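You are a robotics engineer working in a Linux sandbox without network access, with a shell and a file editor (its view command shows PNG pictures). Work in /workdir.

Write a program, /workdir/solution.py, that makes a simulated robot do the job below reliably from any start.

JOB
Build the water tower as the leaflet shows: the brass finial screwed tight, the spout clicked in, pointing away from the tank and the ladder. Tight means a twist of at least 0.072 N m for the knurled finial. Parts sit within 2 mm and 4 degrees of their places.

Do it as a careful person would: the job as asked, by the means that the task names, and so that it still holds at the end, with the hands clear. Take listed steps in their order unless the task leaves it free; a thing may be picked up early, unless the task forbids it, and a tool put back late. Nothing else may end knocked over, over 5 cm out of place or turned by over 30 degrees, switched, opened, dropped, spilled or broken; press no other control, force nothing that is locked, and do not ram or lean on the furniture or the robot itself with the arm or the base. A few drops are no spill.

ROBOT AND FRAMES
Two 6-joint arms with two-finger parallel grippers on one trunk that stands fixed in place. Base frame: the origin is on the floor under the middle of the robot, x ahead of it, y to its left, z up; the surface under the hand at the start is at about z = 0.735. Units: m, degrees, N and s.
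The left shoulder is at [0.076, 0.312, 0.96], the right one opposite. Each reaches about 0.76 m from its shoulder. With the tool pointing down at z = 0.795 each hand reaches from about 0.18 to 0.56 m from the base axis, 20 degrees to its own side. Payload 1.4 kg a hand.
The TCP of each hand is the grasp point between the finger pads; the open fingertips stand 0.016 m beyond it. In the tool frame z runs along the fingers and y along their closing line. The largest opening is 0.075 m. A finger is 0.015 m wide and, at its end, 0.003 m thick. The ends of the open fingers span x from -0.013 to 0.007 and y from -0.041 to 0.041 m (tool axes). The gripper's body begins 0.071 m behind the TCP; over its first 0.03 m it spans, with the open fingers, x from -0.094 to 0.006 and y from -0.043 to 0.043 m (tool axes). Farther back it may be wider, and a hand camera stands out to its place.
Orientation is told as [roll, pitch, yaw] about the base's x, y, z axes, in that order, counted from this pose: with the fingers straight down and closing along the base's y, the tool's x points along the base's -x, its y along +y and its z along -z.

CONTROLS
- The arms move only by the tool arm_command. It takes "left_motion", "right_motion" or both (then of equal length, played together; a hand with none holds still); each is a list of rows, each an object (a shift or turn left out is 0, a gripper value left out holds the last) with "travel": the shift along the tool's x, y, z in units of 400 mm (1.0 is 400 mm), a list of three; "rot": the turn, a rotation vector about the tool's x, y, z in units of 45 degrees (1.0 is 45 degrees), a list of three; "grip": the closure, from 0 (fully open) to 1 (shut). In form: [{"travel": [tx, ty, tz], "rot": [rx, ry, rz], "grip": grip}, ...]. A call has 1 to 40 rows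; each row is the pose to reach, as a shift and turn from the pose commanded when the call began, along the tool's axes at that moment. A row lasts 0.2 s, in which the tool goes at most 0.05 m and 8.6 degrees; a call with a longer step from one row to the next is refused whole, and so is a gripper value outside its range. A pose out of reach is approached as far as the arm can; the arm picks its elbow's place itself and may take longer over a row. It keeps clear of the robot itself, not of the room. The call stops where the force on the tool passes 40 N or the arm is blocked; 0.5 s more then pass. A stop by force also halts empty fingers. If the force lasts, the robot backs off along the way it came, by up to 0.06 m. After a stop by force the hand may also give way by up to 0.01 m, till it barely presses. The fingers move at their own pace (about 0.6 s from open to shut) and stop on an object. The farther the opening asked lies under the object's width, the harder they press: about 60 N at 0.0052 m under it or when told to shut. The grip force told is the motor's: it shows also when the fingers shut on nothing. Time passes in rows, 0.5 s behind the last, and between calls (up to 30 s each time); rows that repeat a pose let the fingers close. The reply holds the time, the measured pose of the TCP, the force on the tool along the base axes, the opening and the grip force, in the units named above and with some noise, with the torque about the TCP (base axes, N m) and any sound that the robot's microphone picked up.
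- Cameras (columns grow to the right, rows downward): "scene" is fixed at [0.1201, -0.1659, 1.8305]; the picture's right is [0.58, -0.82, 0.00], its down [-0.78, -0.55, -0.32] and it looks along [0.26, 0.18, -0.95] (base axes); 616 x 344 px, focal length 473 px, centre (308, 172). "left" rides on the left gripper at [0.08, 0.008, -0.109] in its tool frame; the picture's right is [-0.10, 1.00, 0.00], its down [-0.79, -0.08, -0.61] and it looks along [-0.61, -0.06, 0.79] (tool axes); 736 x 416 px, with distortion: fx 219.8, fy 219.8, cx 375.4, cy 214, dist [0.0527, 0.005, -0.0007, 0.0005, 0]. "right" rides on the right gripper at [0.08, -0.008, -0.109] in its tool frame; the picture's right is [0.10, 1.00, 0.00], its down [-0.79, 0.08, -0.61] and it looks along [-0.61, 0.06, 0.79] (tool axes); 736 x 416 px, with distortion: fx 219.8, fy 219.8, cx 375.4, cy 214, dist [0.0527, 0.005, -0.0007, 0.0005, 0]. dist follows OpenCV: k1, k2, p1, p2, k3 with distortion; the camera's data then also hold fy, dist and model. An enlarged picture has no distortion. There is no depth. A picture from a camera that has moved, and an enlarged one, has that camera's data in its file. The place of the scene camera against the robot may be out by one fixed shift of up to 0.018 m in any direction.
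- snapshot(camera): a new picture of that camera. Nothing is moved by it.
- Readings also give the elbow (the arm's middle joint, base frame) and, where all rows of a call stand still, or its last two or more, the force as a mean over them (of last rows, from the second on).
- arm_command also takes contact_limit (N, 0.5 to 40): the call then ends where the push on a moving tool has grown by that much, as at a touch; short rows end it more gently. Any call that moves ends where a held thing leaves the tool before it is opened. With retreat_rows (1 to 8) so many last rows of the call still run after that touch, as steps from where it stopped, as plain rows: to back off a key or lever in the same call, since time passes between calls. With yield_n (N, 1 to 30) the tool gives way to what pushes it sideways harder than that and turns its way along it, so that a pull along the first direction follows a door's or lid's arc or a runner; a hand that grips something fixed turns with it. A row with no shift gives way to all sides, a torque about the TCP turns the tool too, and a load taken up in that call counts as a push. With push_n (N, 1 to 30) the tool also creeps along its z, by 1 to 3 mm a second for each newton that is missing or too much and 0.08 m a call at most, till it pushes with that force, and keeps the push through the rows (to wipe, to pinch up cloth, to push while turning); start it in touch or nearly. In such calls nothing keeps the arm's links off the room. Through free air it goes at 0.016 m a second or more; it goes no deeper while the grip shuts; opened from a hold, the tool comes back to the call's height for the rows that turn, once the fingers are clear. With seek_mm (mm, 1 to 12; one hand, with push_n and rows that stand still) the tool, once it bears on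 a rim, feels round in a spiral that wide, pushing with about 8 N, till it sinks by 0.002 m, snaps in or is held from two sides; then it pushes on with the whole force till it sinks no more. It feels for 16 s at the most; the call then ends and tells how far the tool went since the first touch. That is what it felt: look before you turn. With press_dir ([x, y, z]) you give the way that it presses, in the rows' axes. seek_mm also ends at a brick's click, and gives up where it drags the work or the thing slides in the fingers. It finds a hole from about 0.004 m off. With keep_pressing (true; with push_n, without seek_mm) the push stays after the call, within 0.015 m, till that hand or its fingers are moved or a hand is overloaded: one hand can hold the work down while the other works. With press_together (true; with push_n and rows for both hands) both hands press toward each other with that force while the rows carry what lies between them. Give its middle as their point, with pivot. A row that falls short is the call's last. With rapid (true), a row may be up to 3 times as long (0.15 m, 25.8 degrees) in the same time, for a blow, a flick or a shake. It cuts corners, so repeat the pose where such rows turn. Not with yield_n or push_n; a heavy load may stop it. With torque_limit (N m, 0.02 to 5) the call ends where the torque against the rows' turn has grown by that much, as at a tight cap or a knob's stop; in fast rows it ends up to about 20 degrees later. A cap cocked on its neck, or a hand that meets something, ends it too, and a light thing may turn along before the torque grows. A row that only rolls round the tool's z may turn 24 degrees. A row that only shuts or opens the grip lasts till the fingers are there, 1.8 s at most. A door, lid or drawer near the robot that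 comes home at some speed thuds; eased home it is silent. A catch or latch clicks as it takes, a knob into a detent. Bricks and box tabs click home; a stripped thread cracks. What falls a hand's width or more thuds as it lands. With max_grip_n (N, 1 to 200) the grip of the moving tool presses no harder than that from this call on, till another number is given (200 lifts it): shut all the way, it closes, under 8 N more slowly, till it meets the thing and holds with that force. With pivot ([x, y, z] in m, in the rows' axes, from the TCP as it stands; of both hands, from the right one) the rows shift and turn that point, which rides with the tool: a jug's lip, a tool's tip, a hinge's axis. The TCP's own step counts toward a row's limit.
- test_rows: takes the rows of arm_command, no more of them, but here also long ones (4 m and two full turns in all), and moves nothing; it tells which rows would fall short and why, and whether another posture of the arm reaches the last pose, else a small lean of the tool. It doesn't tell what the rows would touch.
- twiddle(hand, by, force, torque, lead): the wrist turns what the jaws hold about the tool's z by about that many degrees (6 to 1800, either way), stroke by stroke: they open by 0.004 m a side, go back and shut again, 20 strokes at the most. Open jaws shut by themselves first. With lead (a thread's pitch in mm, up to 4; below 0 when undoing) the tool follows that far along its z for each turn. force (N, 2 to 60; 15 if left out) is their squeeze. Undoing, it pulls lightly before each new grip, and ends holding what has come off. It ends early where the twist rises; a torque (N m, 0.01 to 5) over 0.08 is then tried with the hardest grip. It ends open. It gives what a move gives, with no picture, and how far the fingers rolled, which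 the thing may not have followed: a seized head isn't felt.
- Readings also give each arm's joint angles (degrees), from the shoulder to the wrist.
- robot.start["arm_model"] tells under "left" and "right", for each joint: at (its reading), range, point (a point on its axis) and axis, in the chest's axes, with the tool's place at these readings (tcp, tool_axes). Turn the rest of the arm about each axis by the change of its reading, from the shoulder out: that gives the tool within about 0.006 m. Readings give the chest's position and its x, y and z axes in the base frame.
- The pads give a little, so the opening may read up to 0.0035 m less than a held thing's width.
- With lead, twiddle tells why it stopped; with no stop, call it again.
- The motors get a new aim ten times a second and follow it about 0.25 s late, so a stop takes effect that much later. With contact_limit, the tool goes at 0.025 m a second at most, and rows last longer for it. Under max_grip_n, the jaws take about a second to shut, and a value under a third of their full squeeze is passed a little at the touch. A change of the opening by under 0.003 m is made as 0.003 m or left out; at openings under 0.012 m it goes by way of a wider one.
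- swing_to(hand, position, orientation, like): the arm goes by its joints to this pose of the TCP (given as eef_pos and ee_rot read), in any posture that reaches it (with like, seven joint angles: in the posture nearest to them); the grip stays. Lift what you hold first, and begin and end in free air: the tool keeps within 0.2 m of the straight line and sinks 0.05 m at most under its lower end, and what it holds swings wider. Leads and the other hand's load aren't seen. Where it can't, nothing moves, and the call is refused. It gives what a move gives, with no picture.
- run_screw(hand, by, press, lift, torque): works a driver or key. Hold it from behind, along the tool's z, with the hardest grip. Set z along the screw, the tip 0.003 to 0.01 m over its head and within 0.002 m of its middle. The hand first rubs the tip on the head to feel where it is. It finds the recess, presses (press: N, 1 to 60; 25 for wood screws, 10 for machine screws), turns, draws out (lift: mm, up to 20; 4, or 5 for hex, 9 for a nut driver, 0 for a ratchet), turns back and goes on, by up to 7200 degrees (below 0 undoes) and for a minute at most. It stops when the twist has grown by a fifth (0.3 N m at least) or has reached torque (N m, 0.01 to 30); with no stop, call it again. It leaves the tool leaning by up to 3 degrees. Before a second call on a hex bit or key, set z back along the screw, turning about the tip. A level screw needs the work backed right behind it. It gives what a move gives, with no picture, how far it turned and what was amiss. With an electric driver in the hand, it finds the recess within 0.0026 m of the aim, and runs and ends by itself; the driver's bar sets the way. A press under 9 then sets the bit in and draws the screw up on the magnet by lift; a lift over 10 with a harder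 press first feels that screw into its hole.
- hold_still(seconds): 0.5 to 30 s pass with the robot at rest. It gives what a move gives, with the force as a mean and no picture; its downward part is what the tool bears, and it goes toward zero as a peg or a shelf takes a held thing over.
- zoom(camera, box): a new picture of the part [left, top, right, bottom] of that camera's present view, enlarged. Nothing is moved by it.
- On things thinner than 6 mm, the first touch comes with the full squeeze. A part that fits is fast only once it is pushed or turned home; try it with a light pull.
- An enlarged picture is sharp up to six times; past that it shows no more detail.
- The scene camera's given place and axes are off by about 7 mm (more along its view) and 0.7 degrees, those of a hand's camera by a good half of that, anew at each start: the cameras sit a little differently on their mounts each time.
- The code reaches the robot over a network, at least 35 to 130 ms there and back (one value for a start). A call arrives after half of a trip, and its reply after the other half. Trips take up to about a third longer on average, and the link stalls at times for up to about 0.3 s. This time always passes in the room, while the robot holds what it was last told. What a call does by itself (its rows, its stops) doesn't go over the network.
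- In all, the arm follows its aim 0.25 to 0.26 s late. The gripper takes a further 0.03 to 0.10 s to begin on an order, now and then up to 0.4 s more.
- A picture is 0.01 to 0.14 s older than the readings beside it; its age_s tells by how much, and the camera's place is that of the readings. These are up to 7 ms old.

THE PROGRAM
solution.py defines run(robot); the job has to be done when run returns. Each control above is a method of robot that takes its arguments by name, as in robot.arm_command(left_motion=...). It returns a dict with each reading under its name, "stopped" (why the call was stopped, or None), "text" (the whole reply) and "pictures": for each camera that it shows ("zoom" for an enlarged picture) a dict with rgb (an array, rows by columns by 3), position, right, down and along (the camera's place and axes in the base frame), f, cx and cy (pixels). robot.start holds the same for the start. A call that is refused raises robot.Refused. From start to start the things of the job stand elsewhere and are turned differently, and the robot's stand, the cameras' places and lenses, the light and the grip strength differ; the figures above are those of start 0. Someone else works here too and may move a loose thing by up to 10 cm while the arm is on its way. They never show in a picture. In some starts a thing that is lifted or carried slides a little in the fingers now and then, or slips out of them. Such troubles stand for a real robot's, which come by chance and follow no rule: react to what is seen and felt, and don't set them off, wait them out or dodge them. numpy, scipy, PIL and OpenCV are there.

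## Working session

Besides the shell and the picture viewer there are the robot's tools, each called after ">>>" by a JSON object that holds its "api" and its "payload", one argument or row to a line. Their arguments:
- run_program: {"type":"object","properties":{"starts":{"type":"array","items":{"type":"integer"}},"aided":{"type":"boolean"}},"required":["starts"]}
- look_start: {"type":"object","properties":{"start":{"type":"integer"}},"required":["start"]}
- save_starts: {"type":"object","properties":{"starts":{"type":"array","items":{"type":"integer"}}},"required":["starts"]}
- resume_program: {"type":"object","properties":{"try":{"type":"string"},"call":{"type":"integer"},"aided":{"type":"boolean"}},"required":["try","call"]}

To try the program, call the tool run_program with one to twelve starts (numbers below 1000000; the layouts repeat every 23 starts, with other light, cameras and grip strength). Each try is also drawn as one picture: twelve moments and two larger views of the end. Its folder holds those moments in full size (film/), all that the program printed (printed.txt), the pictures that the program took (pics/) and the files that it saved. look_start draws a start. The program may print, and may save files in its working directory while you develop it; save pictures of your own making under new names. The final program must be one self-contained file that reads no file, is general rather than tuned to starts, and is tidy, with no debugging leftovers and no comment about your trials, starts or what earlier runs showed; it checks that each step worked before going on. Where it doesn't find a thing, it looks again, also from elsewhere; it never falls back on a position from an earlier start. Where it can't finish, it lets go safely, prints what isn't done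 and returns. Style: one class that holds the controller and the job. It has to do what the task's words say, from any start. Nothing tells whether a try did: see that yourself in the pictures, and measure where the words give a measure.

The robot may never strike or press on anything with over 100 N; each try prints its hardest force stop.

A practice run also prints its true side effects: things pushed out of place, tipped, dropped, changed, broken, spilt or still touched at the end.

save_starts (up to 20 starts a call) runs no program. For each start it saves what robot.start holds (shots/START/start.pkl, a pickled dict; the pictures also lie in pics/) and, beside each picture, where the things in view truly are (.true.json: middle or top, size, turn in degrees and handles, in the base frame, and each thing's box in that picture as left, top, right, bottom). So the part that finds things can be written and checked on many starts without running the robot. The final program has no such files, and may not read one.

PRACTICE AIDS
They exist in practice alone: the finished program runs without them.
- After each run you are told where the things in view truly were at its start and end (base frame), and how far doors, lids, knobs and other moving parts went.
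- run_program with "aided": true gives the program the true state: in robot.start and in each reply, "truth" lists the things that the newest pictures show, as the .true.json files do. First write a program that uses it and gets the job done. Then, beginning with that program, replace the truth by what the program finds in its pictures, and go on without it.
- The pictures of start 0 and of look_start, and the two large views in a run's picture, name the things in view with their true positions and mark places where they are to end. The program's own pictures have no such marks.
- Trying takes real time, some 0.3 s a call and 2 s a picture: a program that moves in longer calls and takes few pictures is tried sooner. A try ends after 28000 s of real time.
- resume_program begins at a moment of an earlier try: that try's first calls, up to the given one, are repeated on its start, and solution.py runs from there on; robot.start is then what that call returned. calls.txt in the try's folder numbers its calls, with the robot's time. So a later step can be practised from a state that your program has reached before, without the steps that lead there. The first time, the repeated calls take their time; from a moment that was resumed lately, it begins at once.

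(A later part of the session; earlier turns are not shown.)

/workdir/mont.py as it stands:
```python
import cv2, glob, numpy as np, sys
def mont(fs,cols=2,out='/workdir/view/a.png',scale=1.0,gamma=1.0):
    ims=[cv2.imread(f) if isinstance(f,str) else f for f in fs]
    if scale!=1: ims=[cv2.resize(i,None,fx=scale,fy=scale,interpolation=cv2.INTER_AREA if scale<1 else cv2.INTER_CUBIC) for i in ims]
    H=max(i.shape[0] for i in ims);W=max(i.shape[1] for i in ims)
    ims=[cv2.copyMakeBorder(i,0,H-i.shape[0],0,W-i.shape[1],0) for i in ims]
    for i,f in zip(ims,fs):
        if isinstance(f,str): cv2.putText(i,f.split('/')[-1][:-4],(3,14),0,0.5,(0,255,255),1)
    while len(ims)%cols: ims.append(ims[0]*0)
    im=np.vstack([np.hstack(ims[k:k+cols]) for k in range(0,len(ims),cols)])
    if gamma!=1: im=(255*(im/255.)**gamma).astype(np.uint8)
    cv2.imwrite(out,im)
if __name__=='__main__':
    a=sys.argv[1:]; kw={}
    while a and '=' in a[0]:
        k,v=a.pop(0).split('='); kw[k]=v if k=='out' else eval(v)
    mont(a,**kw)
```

View /workdir/runs/013_start0/film.png

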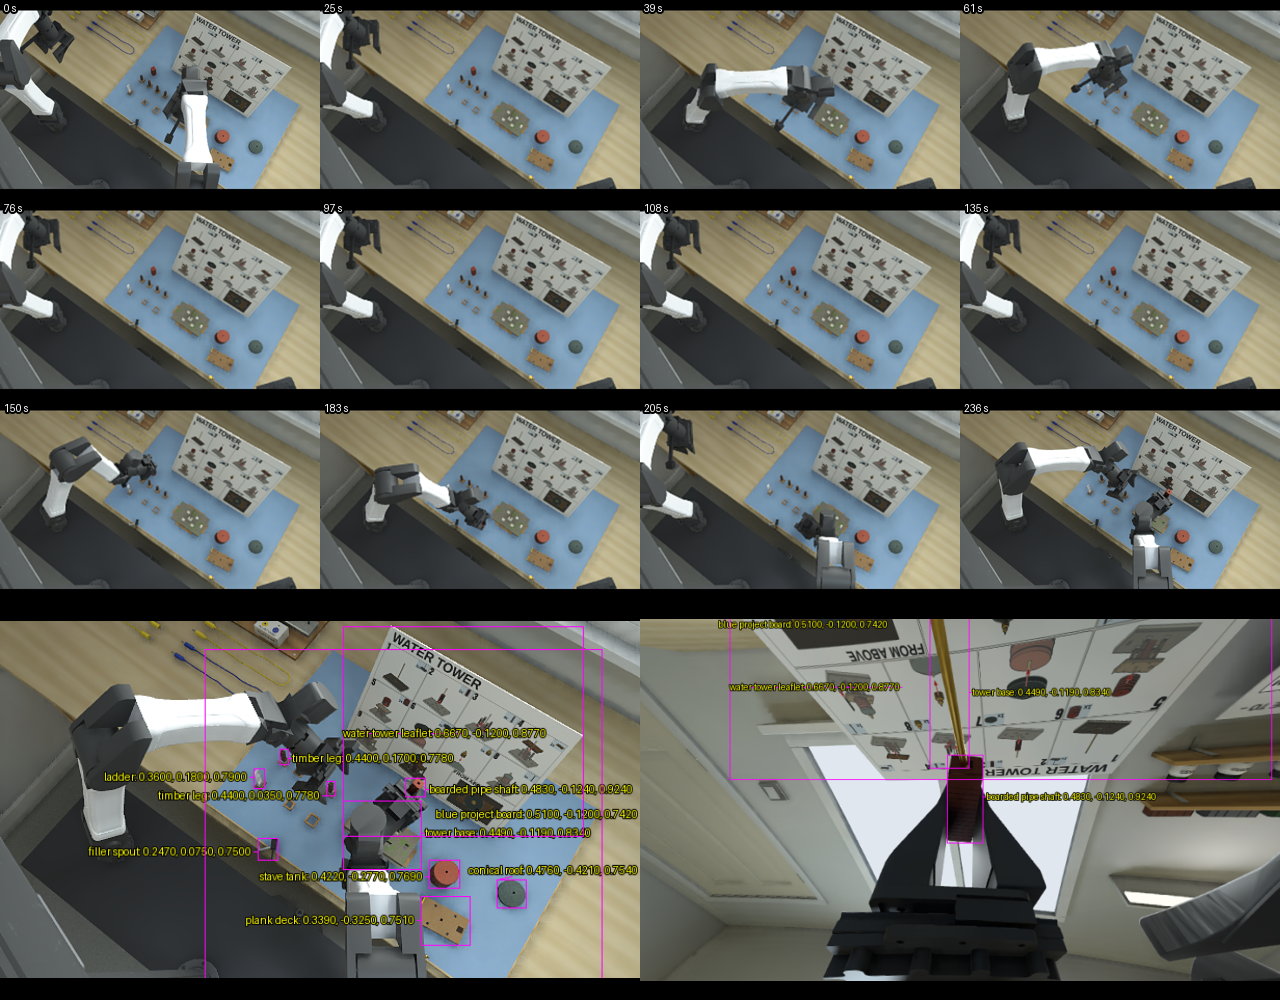

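```bash
cd /workdir && grep -E "plug_in|has_sunk|onto_pins|thread|lower|PLAN" runs/013_start8/log.txt | cut -c1-150 | sed -n 1,75p
```

```text
[81] PLAN shaft right take az89/t55 (-82.4,174.1,1.1;r[-0.  -0.3 -0.9]) w18 1.3s
[97] PLAN shaft right put az-0/t55 (0.0,0.0,8.0;r[0. 0. 0.]) w18 0.1s
[106] lower r n1 lag [ 0.7 -0.1  2.8 -0.1 -0.3  0.3] F [-0.1  1.   1.4] w17.2 part (0.9,-0.3,164.4;r[  0.1  -0.4 -89.7])
[118] lower r n9 lag [0.5 0.7 0.6 0.6 0.2 0.2] F [-2.4 -1.8  1.1] w17.2 part (0.4,-0.4,150.0;r[ -0.3  -0.1 -90. ])
[119] lower r n33 lag [ 0.6  1.4  1.7  0.4  0.  -0. ] F [0.4 0.4 1.4] w17.2 part (0.6,-0.0,21.5;r[ -0.3  -0.3 -90.2])
[126] plug_in r n18 lag [ 1.5 -0.2  5.8 -0.1 -0.9 -0.3] F [-9.2 -5.2 10.8] w17.2 part (2.1,-0.2,11.6;r[  0.6  -0.7 -90.2])
[127] plug_in r n16 lag [ 2.3 -0.8  5.9 -1.  -0.4 -0.8] F [-9.1  0.9 11.5] w17.2 part (2.5,-1.5,11.9;r[ -0.4  -1.1 -90.7])
[128] plug_in r n16 lag [ 1.8 -0.7  5.8 -0.5 -1.  -0.5] F [-11.   -1.7  10.2] w17.2 part (2.5,-1.1,11.7;r[  0.4  -1.2 -90.5])
[129] plug_in r n16 lag [ 1.8 -0.3  5.8 -0.5 -0.7 -0.2] F [-5.  -2.  10.8] w17.2 part (2.2,-0.7,11.7;r[  0.1  -1.  -90.2])
[130] lower r n4 lag [ 1.5  0.7  0.3 -0.1 -0.5  0.1] F [ 1.4  2.7 -2.1] w17.2 part (1.8,0.4,20.2;r[  0.3  -0.5 -89.9])
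[137] plug_in r n21 lag [ 0.4 -0.3  4.9 -0.6 -0.6 -0.5] F [-8.8 -2.  11. ] w17.2 part (0.8,-0.8,10.9;r[ -0.   -1.  -90.4])
[138] has_sunk r n1 lag [ 0.1  0.2  1.4 -0.1 -0.2 -0.1] F [-3.1 -1.3  3.6] w17.2 part (1.0,-0.7,12.2;r[  0.   -1.2 -90.5])
[141] plug_in r n12 lag [ 0.7 -0.7  4.9 -0.6 -0.3 -0. ] F [-9.6 -3.5 13.3] w17.2 part (0.8,-1.2,10.9;r[ -0.3  -0.7 -90. ])
[142] has_sunk r n1 lag [-0.2  0.5  1.5  0.  -0.2 -0. ] F [-2.1  0.1  5.4] w17.2 part (0.8,-0.7,12.3;r[ -0.1  -0.8 -90. ])
[145] plug_in r n12 lag [ 0.8 -0.8  5.  -0.2 -0.6  0. ] F [-9.6 -4.3 10.9] w17.2 part (1.2,-0.9,10.9;r[  0.3  -0.6 -90. ])
[146] has_sunk r n1 lag [ 0.3  0.2  1.6  0.  -0.1  0.1] F [-2.2  1.1  3.6] w17.2 part (1.6,-0.7,12.4;r[  0.4  -0.7 -89.9])
[149] plug_in r n12 lag [ 0.6  0.   1.  -0.4  0.2 -0.2] F [-0.9 -0.3  3.1] w17.2 part (0.4,-0.4,7.0;r[ -0.5  -0.2 -90.2])
[150] has_sunk r n1 lag [ 0.   0.1  0.3  0.1 -0.2 -0. ] F [-2.8  0.4  2.4] w17.2 part (0.5,-0.3,7.1;r[ -0.3  -0.3 -90.2])
[153] lower r n1 lag [ 0.1  0.2  0.8  0.1 -0.2 -0. ] F [-1.3 -0.2  2.8] w17.2 part (0.5,-0.3,7.1;r[ -0.3  -0.3 -90.2])
[158] PLAN leg left take az0/t45 (25.0,155.0,0.0;r[0. 0. 0.]) w8 1.8s
[173] PLAN leg left put az-90/t45 (21.0,23.0,8.0;r[0. 0. 0.]) w8 0.0s
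[182] lower l n1 lag [-0.2 -0.4  1.6 -0.2 -0.  -0.3] F [0.1 0.5 1.4] w7.6 part (20.6,22.6,21.5;r[ -0.2  -0.2 -90.3])
[201] plug_in l n24 lag [-0.5  0.   2.  -0.2  0.1 -0.2] F [-4.7  2.7  0.4] w7.6 part (20.4,22.9,8.0;r[ -0.3  -0.1 -90.2])
[202] has_sunk l n1 lag [-0.7 -0.4  0.6 -0.1  0.   0. ] F [ 5.3 -1.4 -1.8] w7.6 part (19.7,22.5,8.5;r[ -0.4  -0.2 -90.2])
[205] lower l n1 lag [-0.3 -0.2  1.3 -0.1  0.  -0.1] F [-3.   1.3  0.2] w7.6 part (20.0,22.8,7.7;r[ -0.4  -0.2 -90.3])
[210] PLAN leg right take az0/t65 (25.0,200.0,0.0;r[0. 0. 0.]) w8 1.7s
[226] PLAN leg right put az90/t65 (21.0,-23.0,8.0;r[0. 0. 0.]) w8 0.0s
[235] lower r n1 lag [-1.6  0.7  3.2  0.6 -0.2  0.1] F [-0.7 -1.   1. ] w7.6 part (19.8,-21.8,23.3;r[ 0.3 -0.6 90.1])
[250] plug_in r n25 lag [-1.8  1.3  3.8  0.6 -0.1  0.2] F [-4.1 -1.3  1.1] w7.6 part (19.5,-21.1,9.9;r[ 0.5 -0.6 90.1])
[251] has_sunk r n1 lag [-0.7  0.2 -0.3  0.1 -0.3 -0. ] F [ 3.8 -0.1 -1.5] w7.6 part (19.1,-20.9,9.6;r[ 0.3 -0.9 90.1])
[254] lower r n3 lag [-0.5 -0.4  0.5  0.1 -0.2 -0.2] F [-3.6 -0.7  1.5] w7.6 part (19.3,-21.5,7.1;r[ 0.4 -0.8 90. ])
[259] PLAN leg left take az0/t50 (25.0,245.0,0.0;r[0. 0. 0.]) w8 1.2s
[272] PLAN leg left put az0/t50 (-21.0,23.0,8.0;r[0. 0. 0.]) w8 0.0s
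[281] lower l n1 lag [ 1.   2.4  0.3 -0.1  0.1  0.4] F [-2.1  2.7  2.1] w7.6 part (-20.1,25.3,20.3;r[-0.1  0.1  0.4])
[293] plug_in l n25 lag [ 3.  -0.   5.7 -0.1 -1.5  0.4] F [-5.7  4.8  7.3] w7.6 part (-16.8,23.1,11.5;r[ 0.  -1.5  0.4])
[294] plug_in l n20 lag [ 5.7 -1.5  6.3 -0.  -1.5  0.5] F [-2.8 -1.1  6.7] w7.6 part (-14.0,21.7,12.0;r[ 0.1 -1.5  0.5])
[295] plug_in l n20 lag [ 3.9 -0.7  6.   0.1 -1.6  0.6] F [-5.2 -0.8  6.9] w7.6 part (-15.8,22.5,11.8;r[ 0.2 -1.6  0.5])
[296] plug_in l n20 lag [ 5.1 -0.7  6.2 -0.6 -1.2  0.7] F [-2.7  2.6  5.3] w7.6 part (-14.9,22.2,11.9;r[-0.5 -1.2  0.7])
[297] lower l n4 lag [ 1.2  0.9 -1.2  0.2 -0.2  0.3] F [ 1.5 -2.3 -1.7] w7.6 part (-19.8,24.0,18.8;r[ 0.3 -0.2  0.3])
[304] plug_in l n27 lag [ 0.4  1.5  2.   0.5 -0.7  0.3] F [-3.9  1.6  1.9] w7.6 part (-20.2,24.8,8.0;r[ 0.6 -0.7  0.2])
[305] has_sunk l n1 lag [ 0.1  0.2  0.3  0.1 -0.1  0.1] F [-0.6 -1.3  0.2] w7.6 part (-20.0,25.0,8.3;r[ 0.7 -0.8  0.3])
[308] lower l n2 lag [ 0.1  0.4  1.4  0.1 -0.   0.1] F [-1.4 -1.5  3.1] w7.6 part (-20.1,25.2,7.9;r[ 0.7 -0.7  0.3])
[313] PLAN leg left take az0/t45 (25.0,290.0,0.0;r[0. 0. 0.]) w8 1.2s
[327] PLAN leg left put az-0/t47 (-21.0,-23.0,8.0;r[0. 0. 0.]) w8 0.0s
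[336] lower l n1 lag [-0.1  1.9  1.1  0.4 -0.4  0.6] F [-1.9  1.5  1.2] w7.4 part (-20.7,-20.9,21.2;r[ 0.4 -0.4  0.6])
[353] plug_in l n23 lag [ 0.4 -0.1  3.   0.8 -0.8  0.3] F [-3.7  2.5  3.2] w7.4 part (-19.8,-22.4,9.0;r[ 0.8 -0.8  0.2])
[354] has_sunk l n1 lag [-0.1 -0.9  1.3  0.2 -0.  -0.1] F [-2.9  2.8  1. ] w7.4 part (-19.8,-23.1,10.3;r[ 1.  -0.8  0.1])
[357] lower l n2 lag [-0.1 -0.1  2.5  0.2 -0.1 -0.1] F [-1.2 -2.2  3.6] w7.4 part (-19.8,-22.3,9.0;r[ 1.1 -0.9  0.1])
[362] PLAN deck right take az51/t-0 (-123.6,-164.4,2.4;r[ -0.    0.1 141.2]) w58 2.0s
[375] PLAN deck right put az105/t0 (-27.0,-216.0,0.0;r[  -0.   -0. -165.]) w58 0.9s
[380] lower r n3 lag [-0.2  1.3  0.3  0.2  0.3  0. ] F [-3.7 -1.5  1.6] w57.2 part (-27.1,-214.7,4.3;r[  -0.4    0.3 -165. ])
[383] lower r n3 lag [-0.7  1.   3.8  0.1  0.5 -0. ] F [-0.9  0.5 10.8] w57.2 part (-27.4,-216.2,2.3;r[  -0.3   -0.1 -165.1])
[387] PLAN deck right take az-75/t30 (-23.7,-215.8,4.2;r[  -0.4   -0.  -164.9]) w58 0.1s
[403] PLAN deck right put az90/t30 (0.0,0.0,70.0;r[0. 0. 0.]) w58 0.0s
[413] lower r n1 lag [-0.6 -0.4  1.4 -0.1 -0.   0. ] F [0.4 0.2 1.2] w57.2 part (-0.5,-0.5,163.1;r[-0.1 -0.   0. ])
[432] lower r n8 lag [-0.9  0.5  0.5 -0.2  0.2 -0.1] F [1.2 0.  0.5] w57.2 part (-1.6,0.2,150.2;r[-0.3  0.2  0.1])
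[433] lower r n18 lag [ 0.1  0.5  2.5 -0.2  0.3 -0.1] F [ 0.1 -1.3  0.8] w57.2 part (-0.6,0.3,83.5;r[-0.3  0.2  0.1])
[450] onto_pins r n12 lag [-1.1  0.2  1.7 -0.1  0.   0.1] F [-4.2 -2.2  2.2] w57.2 part (-1.0,0.2,69.7;r[-0.1  0.1  0.1])
[451] has_sunk r n1 lag [-0.4  0.5  0.4  0.   0.1  0.1] F [-4.4 -2.1 -0.3] w57.2 part (-1.3,0.6,70.1;r[-0.1  0.1  0.1])
[454] lower r n1 lag [-0.1  0.8  1.2  0.   0.2  0.1] F [-4.  -1.9  2.7] w57.2 part (-1.0,0.9,69.7;r[-0.1  0.2  0.2])
[459] PLAN tank right take az61/t30 (-124.5,-333.1,0.3;r[0.1 0.4 1.4]) w54 2.0s
[471] PLAN tank right put az30/t30 (0.0,0.0,79.0;r[0. 0. 0.]) w54 0.1s
[480] lower r n1 lag [-0.5 -0.1  1.6  0.2  0.1  0.3] F [-0.1 -0.2  1.8] w53.0 part (-0.6,-0.2,163.2;r[  0.1   0.2 -29.7])
[492] lower r n9 lag [-0.2  0.   1.   0.1  0.  -0.2] F [-0.4 -0.5  1.3] w53.0 part (-1.3,-0.1,150.7;r[ -0.1   0.1 -27.9])
[493] lower r n12 lag [-0.3  0.1  0.3 -0.1  0.1 -0.3] F [-1.4 -2.5  1.7] w53.0 part (-1.5,-0.2,82.3;r[ -0.3   0.2 -27.9])
[494] lower r n3 lag [ 0.3 -0.5  0.8 -0.1  0.1 -0.4] F [1.1 0.3 1.2] w53.0 part (-0.9,-0.9,78.3;r[ -0.3   0.2 -28. ])
[499] PLAN roof right take az15/t40 (116.1,-272.5,2.5;r[-0.4  0.   0.2]) w59 1.4s
[515] PLAN roof right put az30/t39 (0.0,0.0,129.0;r[0. 0. 0.]) w59 0.1s
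[524] lower r n1 lag [-0.7  0.8  0.   0.1 -0.1 -0.1] F [ 0.9 -0.4  2.3] w56.0 part (-0.7,0.6,161.7;r[ 0.1 -0.1 14.9])
[531] lower r n9 lag [ 7.9  4.8 10.2  1.5 -2.2 -0.1] F [ 1.4 -0.1  8.6] w56.0 part (7.2,4.1,159.7;r[ 1.  -2.4 14.5])
[532] lower r n5 lag [ 2.3  1.4  0.3  0.2 -0.3 -0. ] F [-0.6 -1.  -1.6] w56.0 part (0.8,0.1,161.9;r[-0.1 -0.3 14.5])
[545] lower r n9 lag [ 2.9  2.   6.5  0.7 -1.  -0.3] F [-0.8 -0.7  4.5] w56.0 part (4.0,2.5,156.0;r[ 0.7 -1.5 16.2])
[546] lower r n5 lag [ 1.6  0.2 -0.1  0.1 -0.2 -0.3] F [ 0.5 -0.9 -2.3] w56.0 part (2.2,0.1,161.5;r[ 0.2 -0.6 16.1])
[559] lower r n6 lag [ 2.4  0.5  2.8  0.  -0.3  0.3] F [-0.9 -0.6  1.9] w56.0 part (2.1,0.6,155.3;r[ 0.1 -0.3 16. ])
[560] thread r n14 lag [ 3.8  1.6  3.7  0.1 -0.9  0.1] F [1.6 1.5 2.2] w56.0 part (3.8,1.6,156.1;r[ 0.1 -0.9 15.8])
```

```bash
cd /workdir && grep -E "plug_in|has_sunk|onto_pins|thread|lower|PLAN" runs/013_start3/log.txt | cut -c1-150; grep -E "plug_in|lower" runs/013_start5/log.txt | cut -c1-150 | head -12; ls runs/013_start0/fits | tail -5
```

```text
[84] PLAN shaft right take az65/t60 (-162.6,267.9,0.5;r[ 0.2 -0.1 64.9]) w18 0.5s
[89] PLAN shaft right take az64/t60 (-161.4,272.0,-0.6;r[-0.2  0.3 64.4]) w18 0.7s
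[101] PLAN shaft right put az-0/t60 (0.0,0.0,8.0;r[0. 0. 0.]) w18 0.0s
[110] lower r n1 lag [-0.6 -0.   1.6 -0.2  0.4  0.2] F [-0.2 -0.5  0.8] w17.2 part (-0.9,-0.1,163.2;r[-0.2  0.4  0.2])
[117] lower r n9 lag [ 0.4 -0.5  0.1 -0.3  0.  -0.2] F [1.3 0.9 0.8] w17.2 part (1.0,-2.0,149.7;r[-0.2  0.  -0.5])
[118] lower r n33 lag [ 0.1 -0.3 -0.5 -0.2  0.  -0.1] F [ 0.  -0.2  1.6] w17.2 part (0.7,-1.7,19.4;r[-0.1  0.  -0.4])
[124] plug_in r n22 lag [ 1.  -0.6  5.5 -0.5 -0.6 -0.3] F [-11.1  -4.7  10.3] w17.2 part (1.5,-0.8,11.4;r[-0.5 -0.6 -0.3])
[125] plug_in r n16 lag [ 1.3 -0.6  5.3 -0.6 -1.  -0.8] F [-7.7 -1.1  9.5] w17.2 part (2.0,-1.0,11.2;r[-0.6 -1.  -0.8])
[126] plug_in r n16 lag [ 1.6 -0.2  5.4 -0.6 -1.1 -0.7] F [-12.3  -4.    9. ] w17.2 part (2.4,-0.6,11.3;r[-0.6 -1.1 -0.7])
[127] plug_in r n16 lag [ 1.9 -0.3  5.5 -0.4 -0.6 -0.5] F [-9.8 -3.2  9.9] w17.2 part (2.4,-0.5,11.4;r[-0.4 -0.6 -0.4])
[128] lower r n4 lag [ 1.4 -0.6 -2.4 -0.3  0.  -0.2] F [ 0.7  0.9 -3.4] w17.2 part (1.3,-0.9,17.5;r[-0.4  0.  -0.2])
[140] plug_in r n21 lag [ 0.7 -0.9  1.3 -0.6 -0.2 -0.3] F [-5.9 -3.4  4.7] w17.2 part (0.9,-1.3,7.2;r[-0.6 -0.2 -0.3])
[141] has_sunk r n1 lag [ 0.4 -0.1  0.7 -0.1  0.1 -0.1] F [-3.7 -0.3  2.3] w17.2 part (1.3,-1.5,7.9;r[-0.7 -0.2 -0.3])
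[144] lower r n1 lag [ 0.4 -0.2  1.2 -0.1  0.1 -0.1] F [-3.4  0.4  2.6] w17.2 part (1.3,-1.6,7.7;r[-0.7 -0.2 -0.3])
[149] PLAN leg left take az0/t45 (25.0,155.0,0.0;r[0. 0. 0.]) w8 1.7s
[68] lower l n1 lag [ 0.8  1.3  1.2  0.  -0.  -0. ] F [-2.9  4.  -0.8] w17.6 part (0.8,1.3,162.9;r[ 0. -0. 90.])
[75] lower l n9 lag [-0.2  0.8  1.2  0.4  0.  -0.2] F [ 0.2 -0.5  1.7] w17.6 part (-0.1,-0.1,151.0;r[-0. -0. 90.])
[76] lower l n33 lag [ 0.2  0.8 -0.6  0.2  0.  -0.2] F [ 0.3 -0.7  1.6] w17.6 part (0.2,-0.2,19.4;r[-0.1  0.1 89.9])
[83] plug_in l n21 lag [ 1.2  1.1  5.2  1.  -1.3  0.5] F [-7.4  0.5 12.5] w17.6 part (2.4,1.6,11.4;r[-0.3 -1.9 90.3])
[84] plug_in l n16 lag [ 1.6  1.5  5.2  0.7 -1.1  0.2] F [-10.5   5.8  13.1] w17.6 part (2.5,1.8,11.3;r[-0.3 -1.4 90.1])
[85] plug_in l n16 lag [ 1.6  1.   5.5  0.1 -1.1  0.3] F [-9.   6.2 11.5] w17.6 part (2.6,0.8,11.5;r[-0.9 -1.  90.2])
[86] plug_in l n16 lag [ 2.1  1.3  5.4  0.9 -0.9  0.9] F [-8.1  0.2 12.5] w17.6 part (2.9,1.9,11.6;r[-0.  -1.6 90.8])
[87] lower l n4 lag [ 0.7  1.  -1.7  0.2 -0.3  0.4] F [ 1.2 -1.6 -3.5] w17.6 part (0.9,1.1,18.3;r[-0.1 -0.4 90.3])
[94] plug_in l n21 lag [ 0.4  1.1  5.5  0.4 -0.8  0.2] F [-11.3   7.   13.7] w17.6 part (1.1,1.2,11.6;r[-0.3 -1.  90.2])
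[95] plug_in l n16 lag [ 1.   0.7  5.5  0.7 -1.   0.6] F [-8.9  0.3 11.6] w17.6 part (2.0,1.1,11.6;r[-0.3 -1.5 90.5])
[96] plug_in l n16 lag [ 0.6  0.4  5.2  0.8 -1.3  0.8] F [-9.1  1.6 12.7] w17.6 part (1.9,0.8,11.4;r[-0.5 -1.8 90.6])
[97] plug_in l n16 lag [ 1.1  0.2  5.6  0.5 -0.9  0.3] F [-9.3  5.  11.5] w17.6 part (1.9,0.4,11.7;r[-0.3 -1.1 90.2])
0137_033_register.jpg
0140_034_register.jpg
0140_035_check_hold.jpg
0141_036_register.jpg
0141_037_measure.jpg
```

```bash
cd /workdir && ls runs/013_start8/fits | awk -F_ '$1>=410' | tr '\n' ' ' | cut -c1-3000; sed -n 226,260p runs/013_start8/log.txt | cut -c1-140
```

```text
0411_184_register.jpg 0414_185_register.jpg 0414_186_check_hold.jpg 0415_187_register.jpg 0415_188_measure.jpg 0420_189_register.jpg 0420_190_check_hold.jpg 0421_191_register.jpg 0421_192_measure.jpg 0426_193_register.jpg 0426_194_check_hold.jpg 0427_195_register.jpg 0427_196_measure.jpg 0434_197_register.jpg 0434_198_check_hold.jpg 0435_199_register.jpg 0435_200_measure.jpg 0438_201_register.jpg 0438_202_check_hold.jpg 0439_203_register.jpg 0439_204_measure.jpg 0444_205_register.jpg 0444_206_check_hold.jpg 0445_207_register.jpg 0445_208_measure.jpg 0452_209_register.jpg 0452_210_check_hold.jpg 0453_211_register.jpg 0453_212_measure.jpg 0458_213_register.jpg 0459_214_register.jpg 0459_215_refit.jpg 0459_216_refit.jpg 0464_217_refit.jpg 0467_218_refit.jpg 0470_219_check_hold.jpg 0474_220_check_hold.jpg 0478_221_register.jpg 0478_222_register.jpg 0481_223_register.jpg 0481_224_register.jpg 0481_225_check_hold.jpg 0482_226_register.jpg 0482_227_measure.jpg 0486_228_register.jpg 0486_229_check_hold.jpg 0487_230_register.jpg 0487_231_measure.jpg 0498_232_register.jpg 0499_233_register.jpg 0499_234_refit.jpg 0499_235_refit.jpg 0504_236_refit.jpg 0507_237_refit.jpg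 0514_238_check_hold.jpg 0518_239_check_hold.jpg 0522_240_register.jpg 0522_241_register.jpg 0525_242_register.jpg 0525_243_check_hold.jpg 0526_244_register.jpg 0526_245_measure.jpg 0533_246_register.jpg 0533_247_register.jpg 0533_248_check_hold.jpg 0534_249_register.jpg 0534_250_measure.jpg 0539_251_register.jpg 0539_252_check_hold.jpg 0540_253_register.jpg 0540_254_measure.jpg 0547_255_register.jpg 0547_256_check_hold.jpg 0548_257_register.jpg 0548_258_measure.jpg 0553_259_register.jpg 0553_260_check_hold.jpg 0554_261_register.jpg 0554_262_measure.jpg 0563_263_register.jpg 0563_264_check_hold.jpg 0564_265_register.jpg 0564_266_measure.jpg 0576_267_register.jpg 0577_268_register.jpg 0577_269_refit.jpg 0577_270_refit.jpg 
[153] lower r n1 lag [ 0.1  0.2  0.8  0.1 -0.2 -0. ] F [-1.3 -0.2  2.8] w17.2 part (0.5,-0.3,7.1;r[ -0.3  -0.3 -90.2])
[154] set_jaws r n1 lag [ 0.5  1.1  2.   0.2 -0.3  0. ] F [-3.5 -2.   0.9] w25.2 part (1.0,0.7,8.3;r[ -0.1  -0.3 -90.1])
[155] release r n4 lag [ 2.4  2.1  0.1  0.2 -0.2  0.3] F [ 2.4  1.8 -1.4] w25.2 tcp [-6.8  2.3 61.2]
[156] release r n4 lag [ 2.2  1.5  1.7  0.  -0.2  0.4] F [ 2.5  2.1 -1.6] w25.2 tcp [-20.6   1.9  89.6]
[157]   fit register 0.96/411 [-1.5  2.1  0.2 -0.1  0.1  0.2] sd [0.2 0.1 0.1 0.1 0.1 0.1]
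[158]   fit register 0.93/423 [-0.2  0.1  0.2  0.  -0.   0. ] sd [0.3 0.4 0.3 0.1 0.1 0.1]
[158]   fit refit 0.94/318 [ 0.1  0.2 -0.4 -0.   0.   0.4] sd [0.1 0.1 0.1 0.2 0.2 0.8]
[158] PLAN leg left take az0/t45 (25.0,155.0,0.0;r[0. 0. 0.]) w8 1.8s
[159] travel r n24 lag [ 1.8  0.  -1.9  0.  -0.3 -0.2] F [ 1.7 -1.3  0.4] w23.2 tcp [-216.3 -443.5  255.1]
[160] set_jaws l n1 lag [ 1.3 -0.2 -0.8  0.1  0.1 -0. ] F [-1.6 -0.5 -0.3] w15.0 tcp [ -9.1 135.7 161.5]
[161] travel l n21 lag [ 0.6 -0.7  0.2 -0.1  0.2 -0.4] F [-3.3  1.5  1.1] w15.0 tcp [  2.  154.2  81. ]
[163]   fit look 0.63/857 [-0.4  0.6  1.1  0.2 -0.1 -0.1] sd [0.1 0.2 0.2 0.  0.1 0.1]
[163]   fit refit 0.83/233 [ 3.1 -0.3 -0.6  0.2 -1.1  0.6] sd [0.6 0.  0.2 0.1 0.5 0.6]
[164] pick l n4 lag [-1.  -0.1 -1.4 -0.   0.2 -0. ] F [-3.2  1.7  2.2] w15.0 tcp [ 14.8 154.4  50.9]
[165] pick l n4 lag [-1.3  0.4 -0.1  0.1  0.1  0.2] F [-3.3 -0.1  1.5] w15.0 tcp [ 20.4 155.   39.4]
[166]   fit look 0.79/391 [0.7 1.2 0.2 0.2 0.  0.3] sd [0.1 0.2 0.1 0.  0.1 0.1]
[166]   fit refit 0.74/209 [-2.8  0.3  0.5 -0.2  0.2 -0.8] sd [0.3 0.  0.1 0.1 0.3 0.5]
[167] trim l n1 lag [ 0.3 -0.1 -0.2  0.1 -0.   0.2] F [ 1.7 -0.9  0.9] w15.0 tcp [ 20.5 154.2  38.9]
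[168] trim l n1 lag [-0.2  1.  -1.4  0.2 -0.   0.2] F [ 1.3 -1.   1. ] w15.0 tcp [ 18.8 155.8  37.8]
[169] trim l n1 lag [-0.4  0.5 -2.1  0.2 -0.   0.1] F [ 1.8 -1.3 -1.3] w15.0 tcp [ 18.7 154.8  37.8]
[170] set_jaws l n3 lag [-0.4  0.2 -1.8  0.2 -0.   0.1] F [ 1.5 -0.7 -0.5] w7.6 tcp [ 18.7 154.5  38.1]
[171] pick l n4 lag [ 1.3 -0.9 -0.   0.2 -0.   0. ] F [ 0.5  0.7 -3.1] w7.6 part (27.4,153.4,18.0;r[ 0.  -0.9 -0.4])
[172]   fit look 0.61/294 [-0.  -0.9  0.7 -0.1 -0.  -0.2] sd [0.1 0.2 0.2 0.  0.1 0.1]
[172]   fit check_hold 0.76/126 [-0.1 -0.1  0.8 -0.   2.7  0. ] sd [0.3 0.  0.1 0.  0.5 0. ]
[173] pick l n5 lag [ 1.5 -1.2  1.3  0.2 -0.2 -0.2] F [ 3.4 -1.2 -1.3] w7.6 part (14.1,153.2,51.5;r[-0.  -1.1 -0.6])
[173] PLAN leg left put az-90/t45 (21.0,23.0,8.0;r[0. 0. 0.]) w8 0.0s
[174] travel l n20 lag [ 1.8  0.   1.3  0.  -0.4  0.4] F [-4.8  1.9  0.3] w7.6 part (22.9,36.5,56.4;r[  0.3  -0.3 -89.6])
[176]   fit look 0.43/671 [ 1.2  0.   0.5  0.3 -0.2  0.1] sd [0.3 0.2 0.3 0.  0.1 0.1]
[176]   fit check_hold 0.86/129 [-0.1 -0.1  0.6  1.8  0.   0. ] sd [0.  0.3 0.1 0.5 0.  0. ]
[177] set_jaws r n1 lag [ 1.1  0.5 -0.1  0.1 -0.  -0.1] F [-2.6  1.2 -2.1] w75.0 tcp [-216.5 -443.   256.3]
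[178] travel r n23 lag [-0.7  0.   0.6 -0.1  0.1  0.4] F [-0.6 -0.9  0.9] w75.0 tcp [-141.5   30.1  144.1]
[179]   fit look 0.69/430 [ 0.3  0.9 -0.9 -0.1 -0.   0. ] sd [0.4 0.5 0.5 0.  0.1 0.1]
[180]   fit register 0.38/450 [-1.9 -1.6 -0.6  1.5 -0.2  0.7] sd [0.4 0.5 0.4 0.1 0.1 0.2]
[180]   fit register 0.88/450 [-3.1  6.7 -0.4  1.6 -2.6 -2.6] sd [0.5 0.5 0.5 0.1 0.1 0.2]
[181] put l n5 lag [-0.4  0.6  1.8 -0.2 -0.  -0.2] F [-4.   1.9  1.8] w7.6 part (20.5,23.4,24.7;r[ -0.2  -0.2 -90.2])
```

```bash
cd /workdir/runs/013_start8 && ls pics | sed -n 1,6p; ls pics | grep -E "^(0?415|0?526|0?534|0?564|0?577|0?487|0?435|0?453)" | tr '\n' ' '; python3 ../../mont.py cols=2 gamma=0.9 fits/0415_188_measure.jpg fits/0435_200_measure.jpg fits/0487_231_measure.jpg fits/0526_245_measure.jpg fits/0525_243_check_hold.jpg fits/0577_270_refit.jpg
```

```text
000_left.json
000_left.png
000_right.json
000_right.png
000_scene.json
000_scene.png
435_zoom.json 435_zoom.png 534_zoom.json 534_zoom.png 
```

View /workdir/view/a.png

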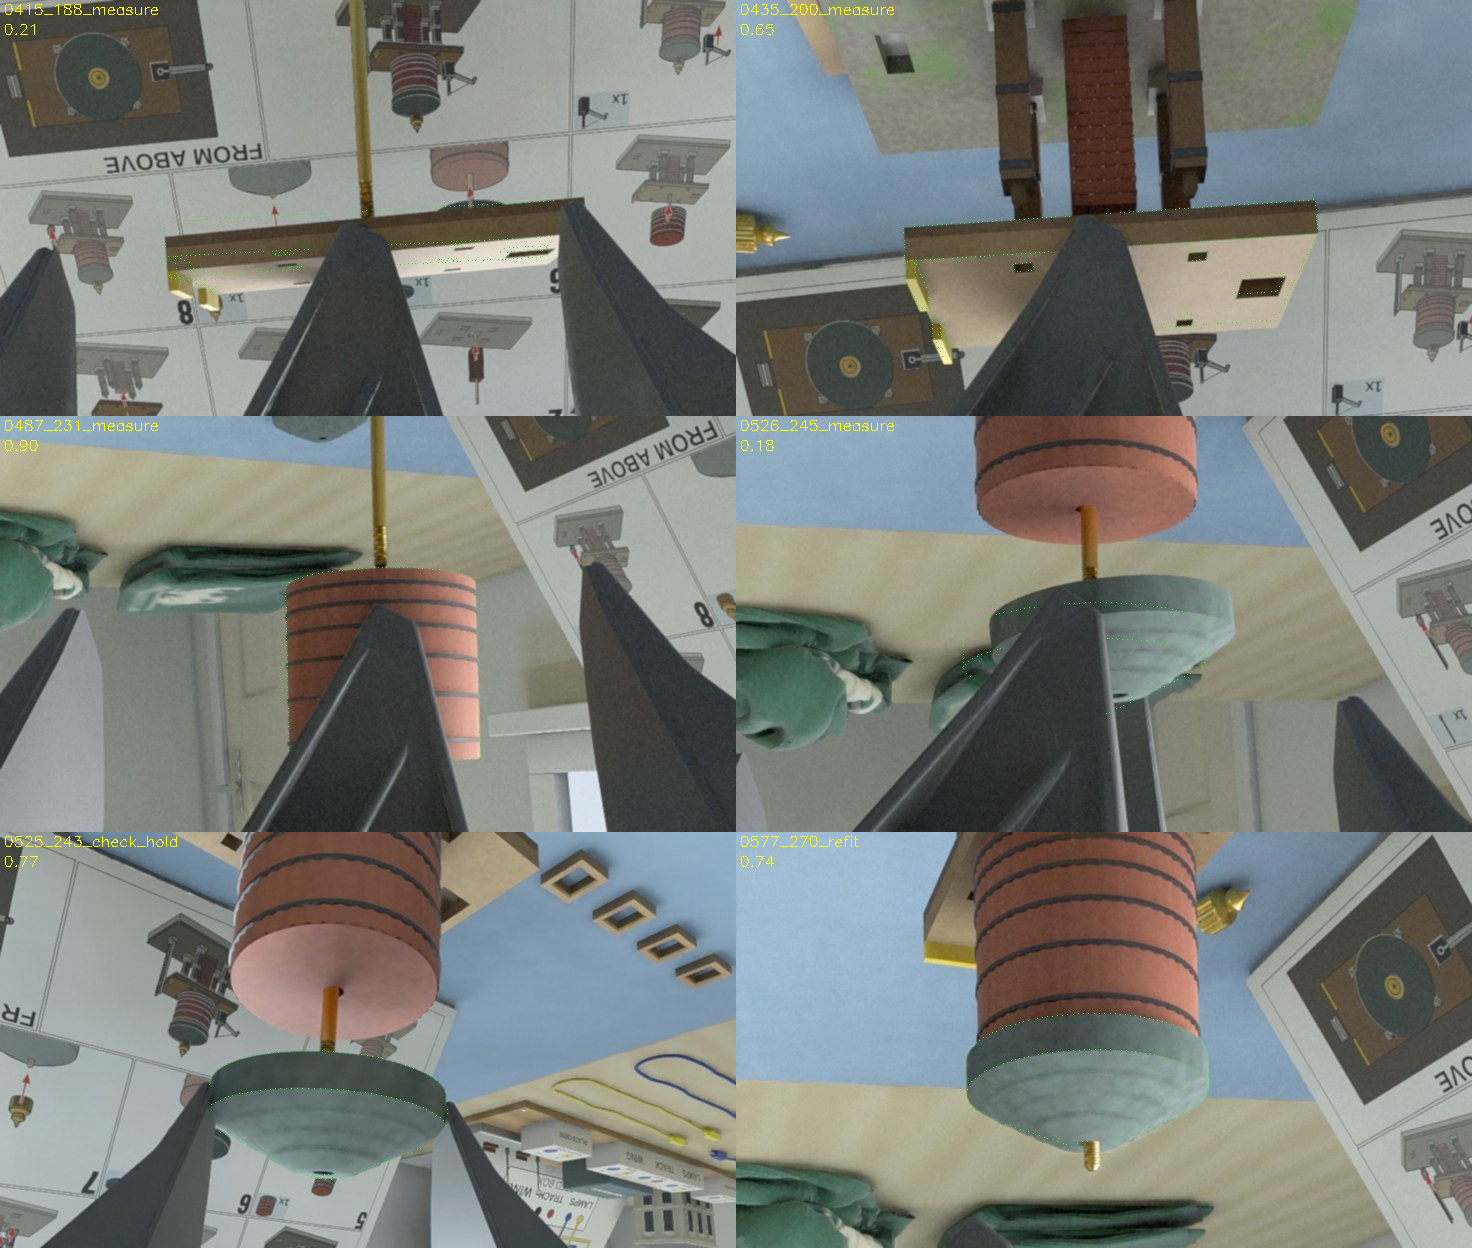

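```bash
cd /workdir/runs/013_start8 && ls fits | awk -F_ '$1>=362 && $1<=400' | tr '\n' ' '; grep -A1 -E "^\[(36[5-9]|37[01]|39[0-9]|50[3-8])\]   fit" log.txt | grep fit | cut -c1-130; python3 ../../mont.py cols=2 gamma=0.8 fits/036*refit.jpg fits/039[0-9]*refit.jpg fits/0504*refit.jpg fits/0507*refit.jpg
```

```text
0362_169_register.jpg 0362_170_refit.jpg 0362_171_refit.jpg 0367_172_refit.jpg 0370_173_refit.jpg 0374_174_check_hold.jpg 0378_175_check_hold.jpg 0381_176_register.jpg 0381_177_check_hold.jpg 0387_178_register.jpg 0387_179_refit.jpg 0392_180_refit.jpg 0395_181_refit.jpg [367]   fit look 0.78/211 [ 0.4 -0.6  0.4 -0.  -0.1 -0.1] sd [0.3 0.5 0.5 0.1 0.1 0.1]
[367]   fit refit 0.93/320 [-0.2  0.2 -0.4 -0.1  0.2 -0.1] sd [0.1 0.1 0.3 0.3 0.3 0.1]
[370]   fit look 1.00/15 [-0.3 -0.   0.   0.   0.  -0.1] sd [0.3 0.7 0.7 0.1 0.1 0.1]
[370]   fit refit 0.94/320 [-0.2 -0.3 -0.3 -0.   0.  -0.1] sd [0.1 0.1 0.2 0.2 0.2 0.1]
[392]   fit look 0.90/69 [ 0.2 -0.3  0.3 -0.1 -0.   0. ] sd [0.5 0.7 0.5 0.1 0.1 0.1]
[392]   fit refit 0.98/320 [-1.1  1.6 -3.1 -0.3 -0.3  0.1] sd [0.1 0.2 0.2 0.1 0.1 0.1]
[395]   fit look 1.00/12 [-0.1 -0.2  0.6 -0.2 -0.1 -0. ] sd [0.8 0.7 0.6 0.1 0.1 0.1]
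[395]   fit refit 0.99/320 [ 0.3 -2.  -0.1 -0.  -0.  -0.2] sd [0.1 0.1 0.1 0.1 0.1 0.1]
[504]   fit look 0.70/114 [ 1.1  0.4 -0.4 -0.  -0.5 -0. ] sd [0.3 0.3 0.3 0.1 0.1 0.1]
[504]   fit refit 0.84/253 [-2.1 -0.6 -1.2  0.3  0.2  1.3] sd [0.3 0.1 0.2 0.1 0.1 0.9]
[507]   fit look 1.00/9 [-0.1  0.  -0.4 -0.   0.1 -0. ] sd [0.7 0.7 0.5 0.1 0.1 0.1]
[507]   fit refit 0.77/237 [ 0.1  1.2 -0.1  0.   0.1 -0.2] sd [0.2 0.1 0.1 0.1 0.1 0.8]
```

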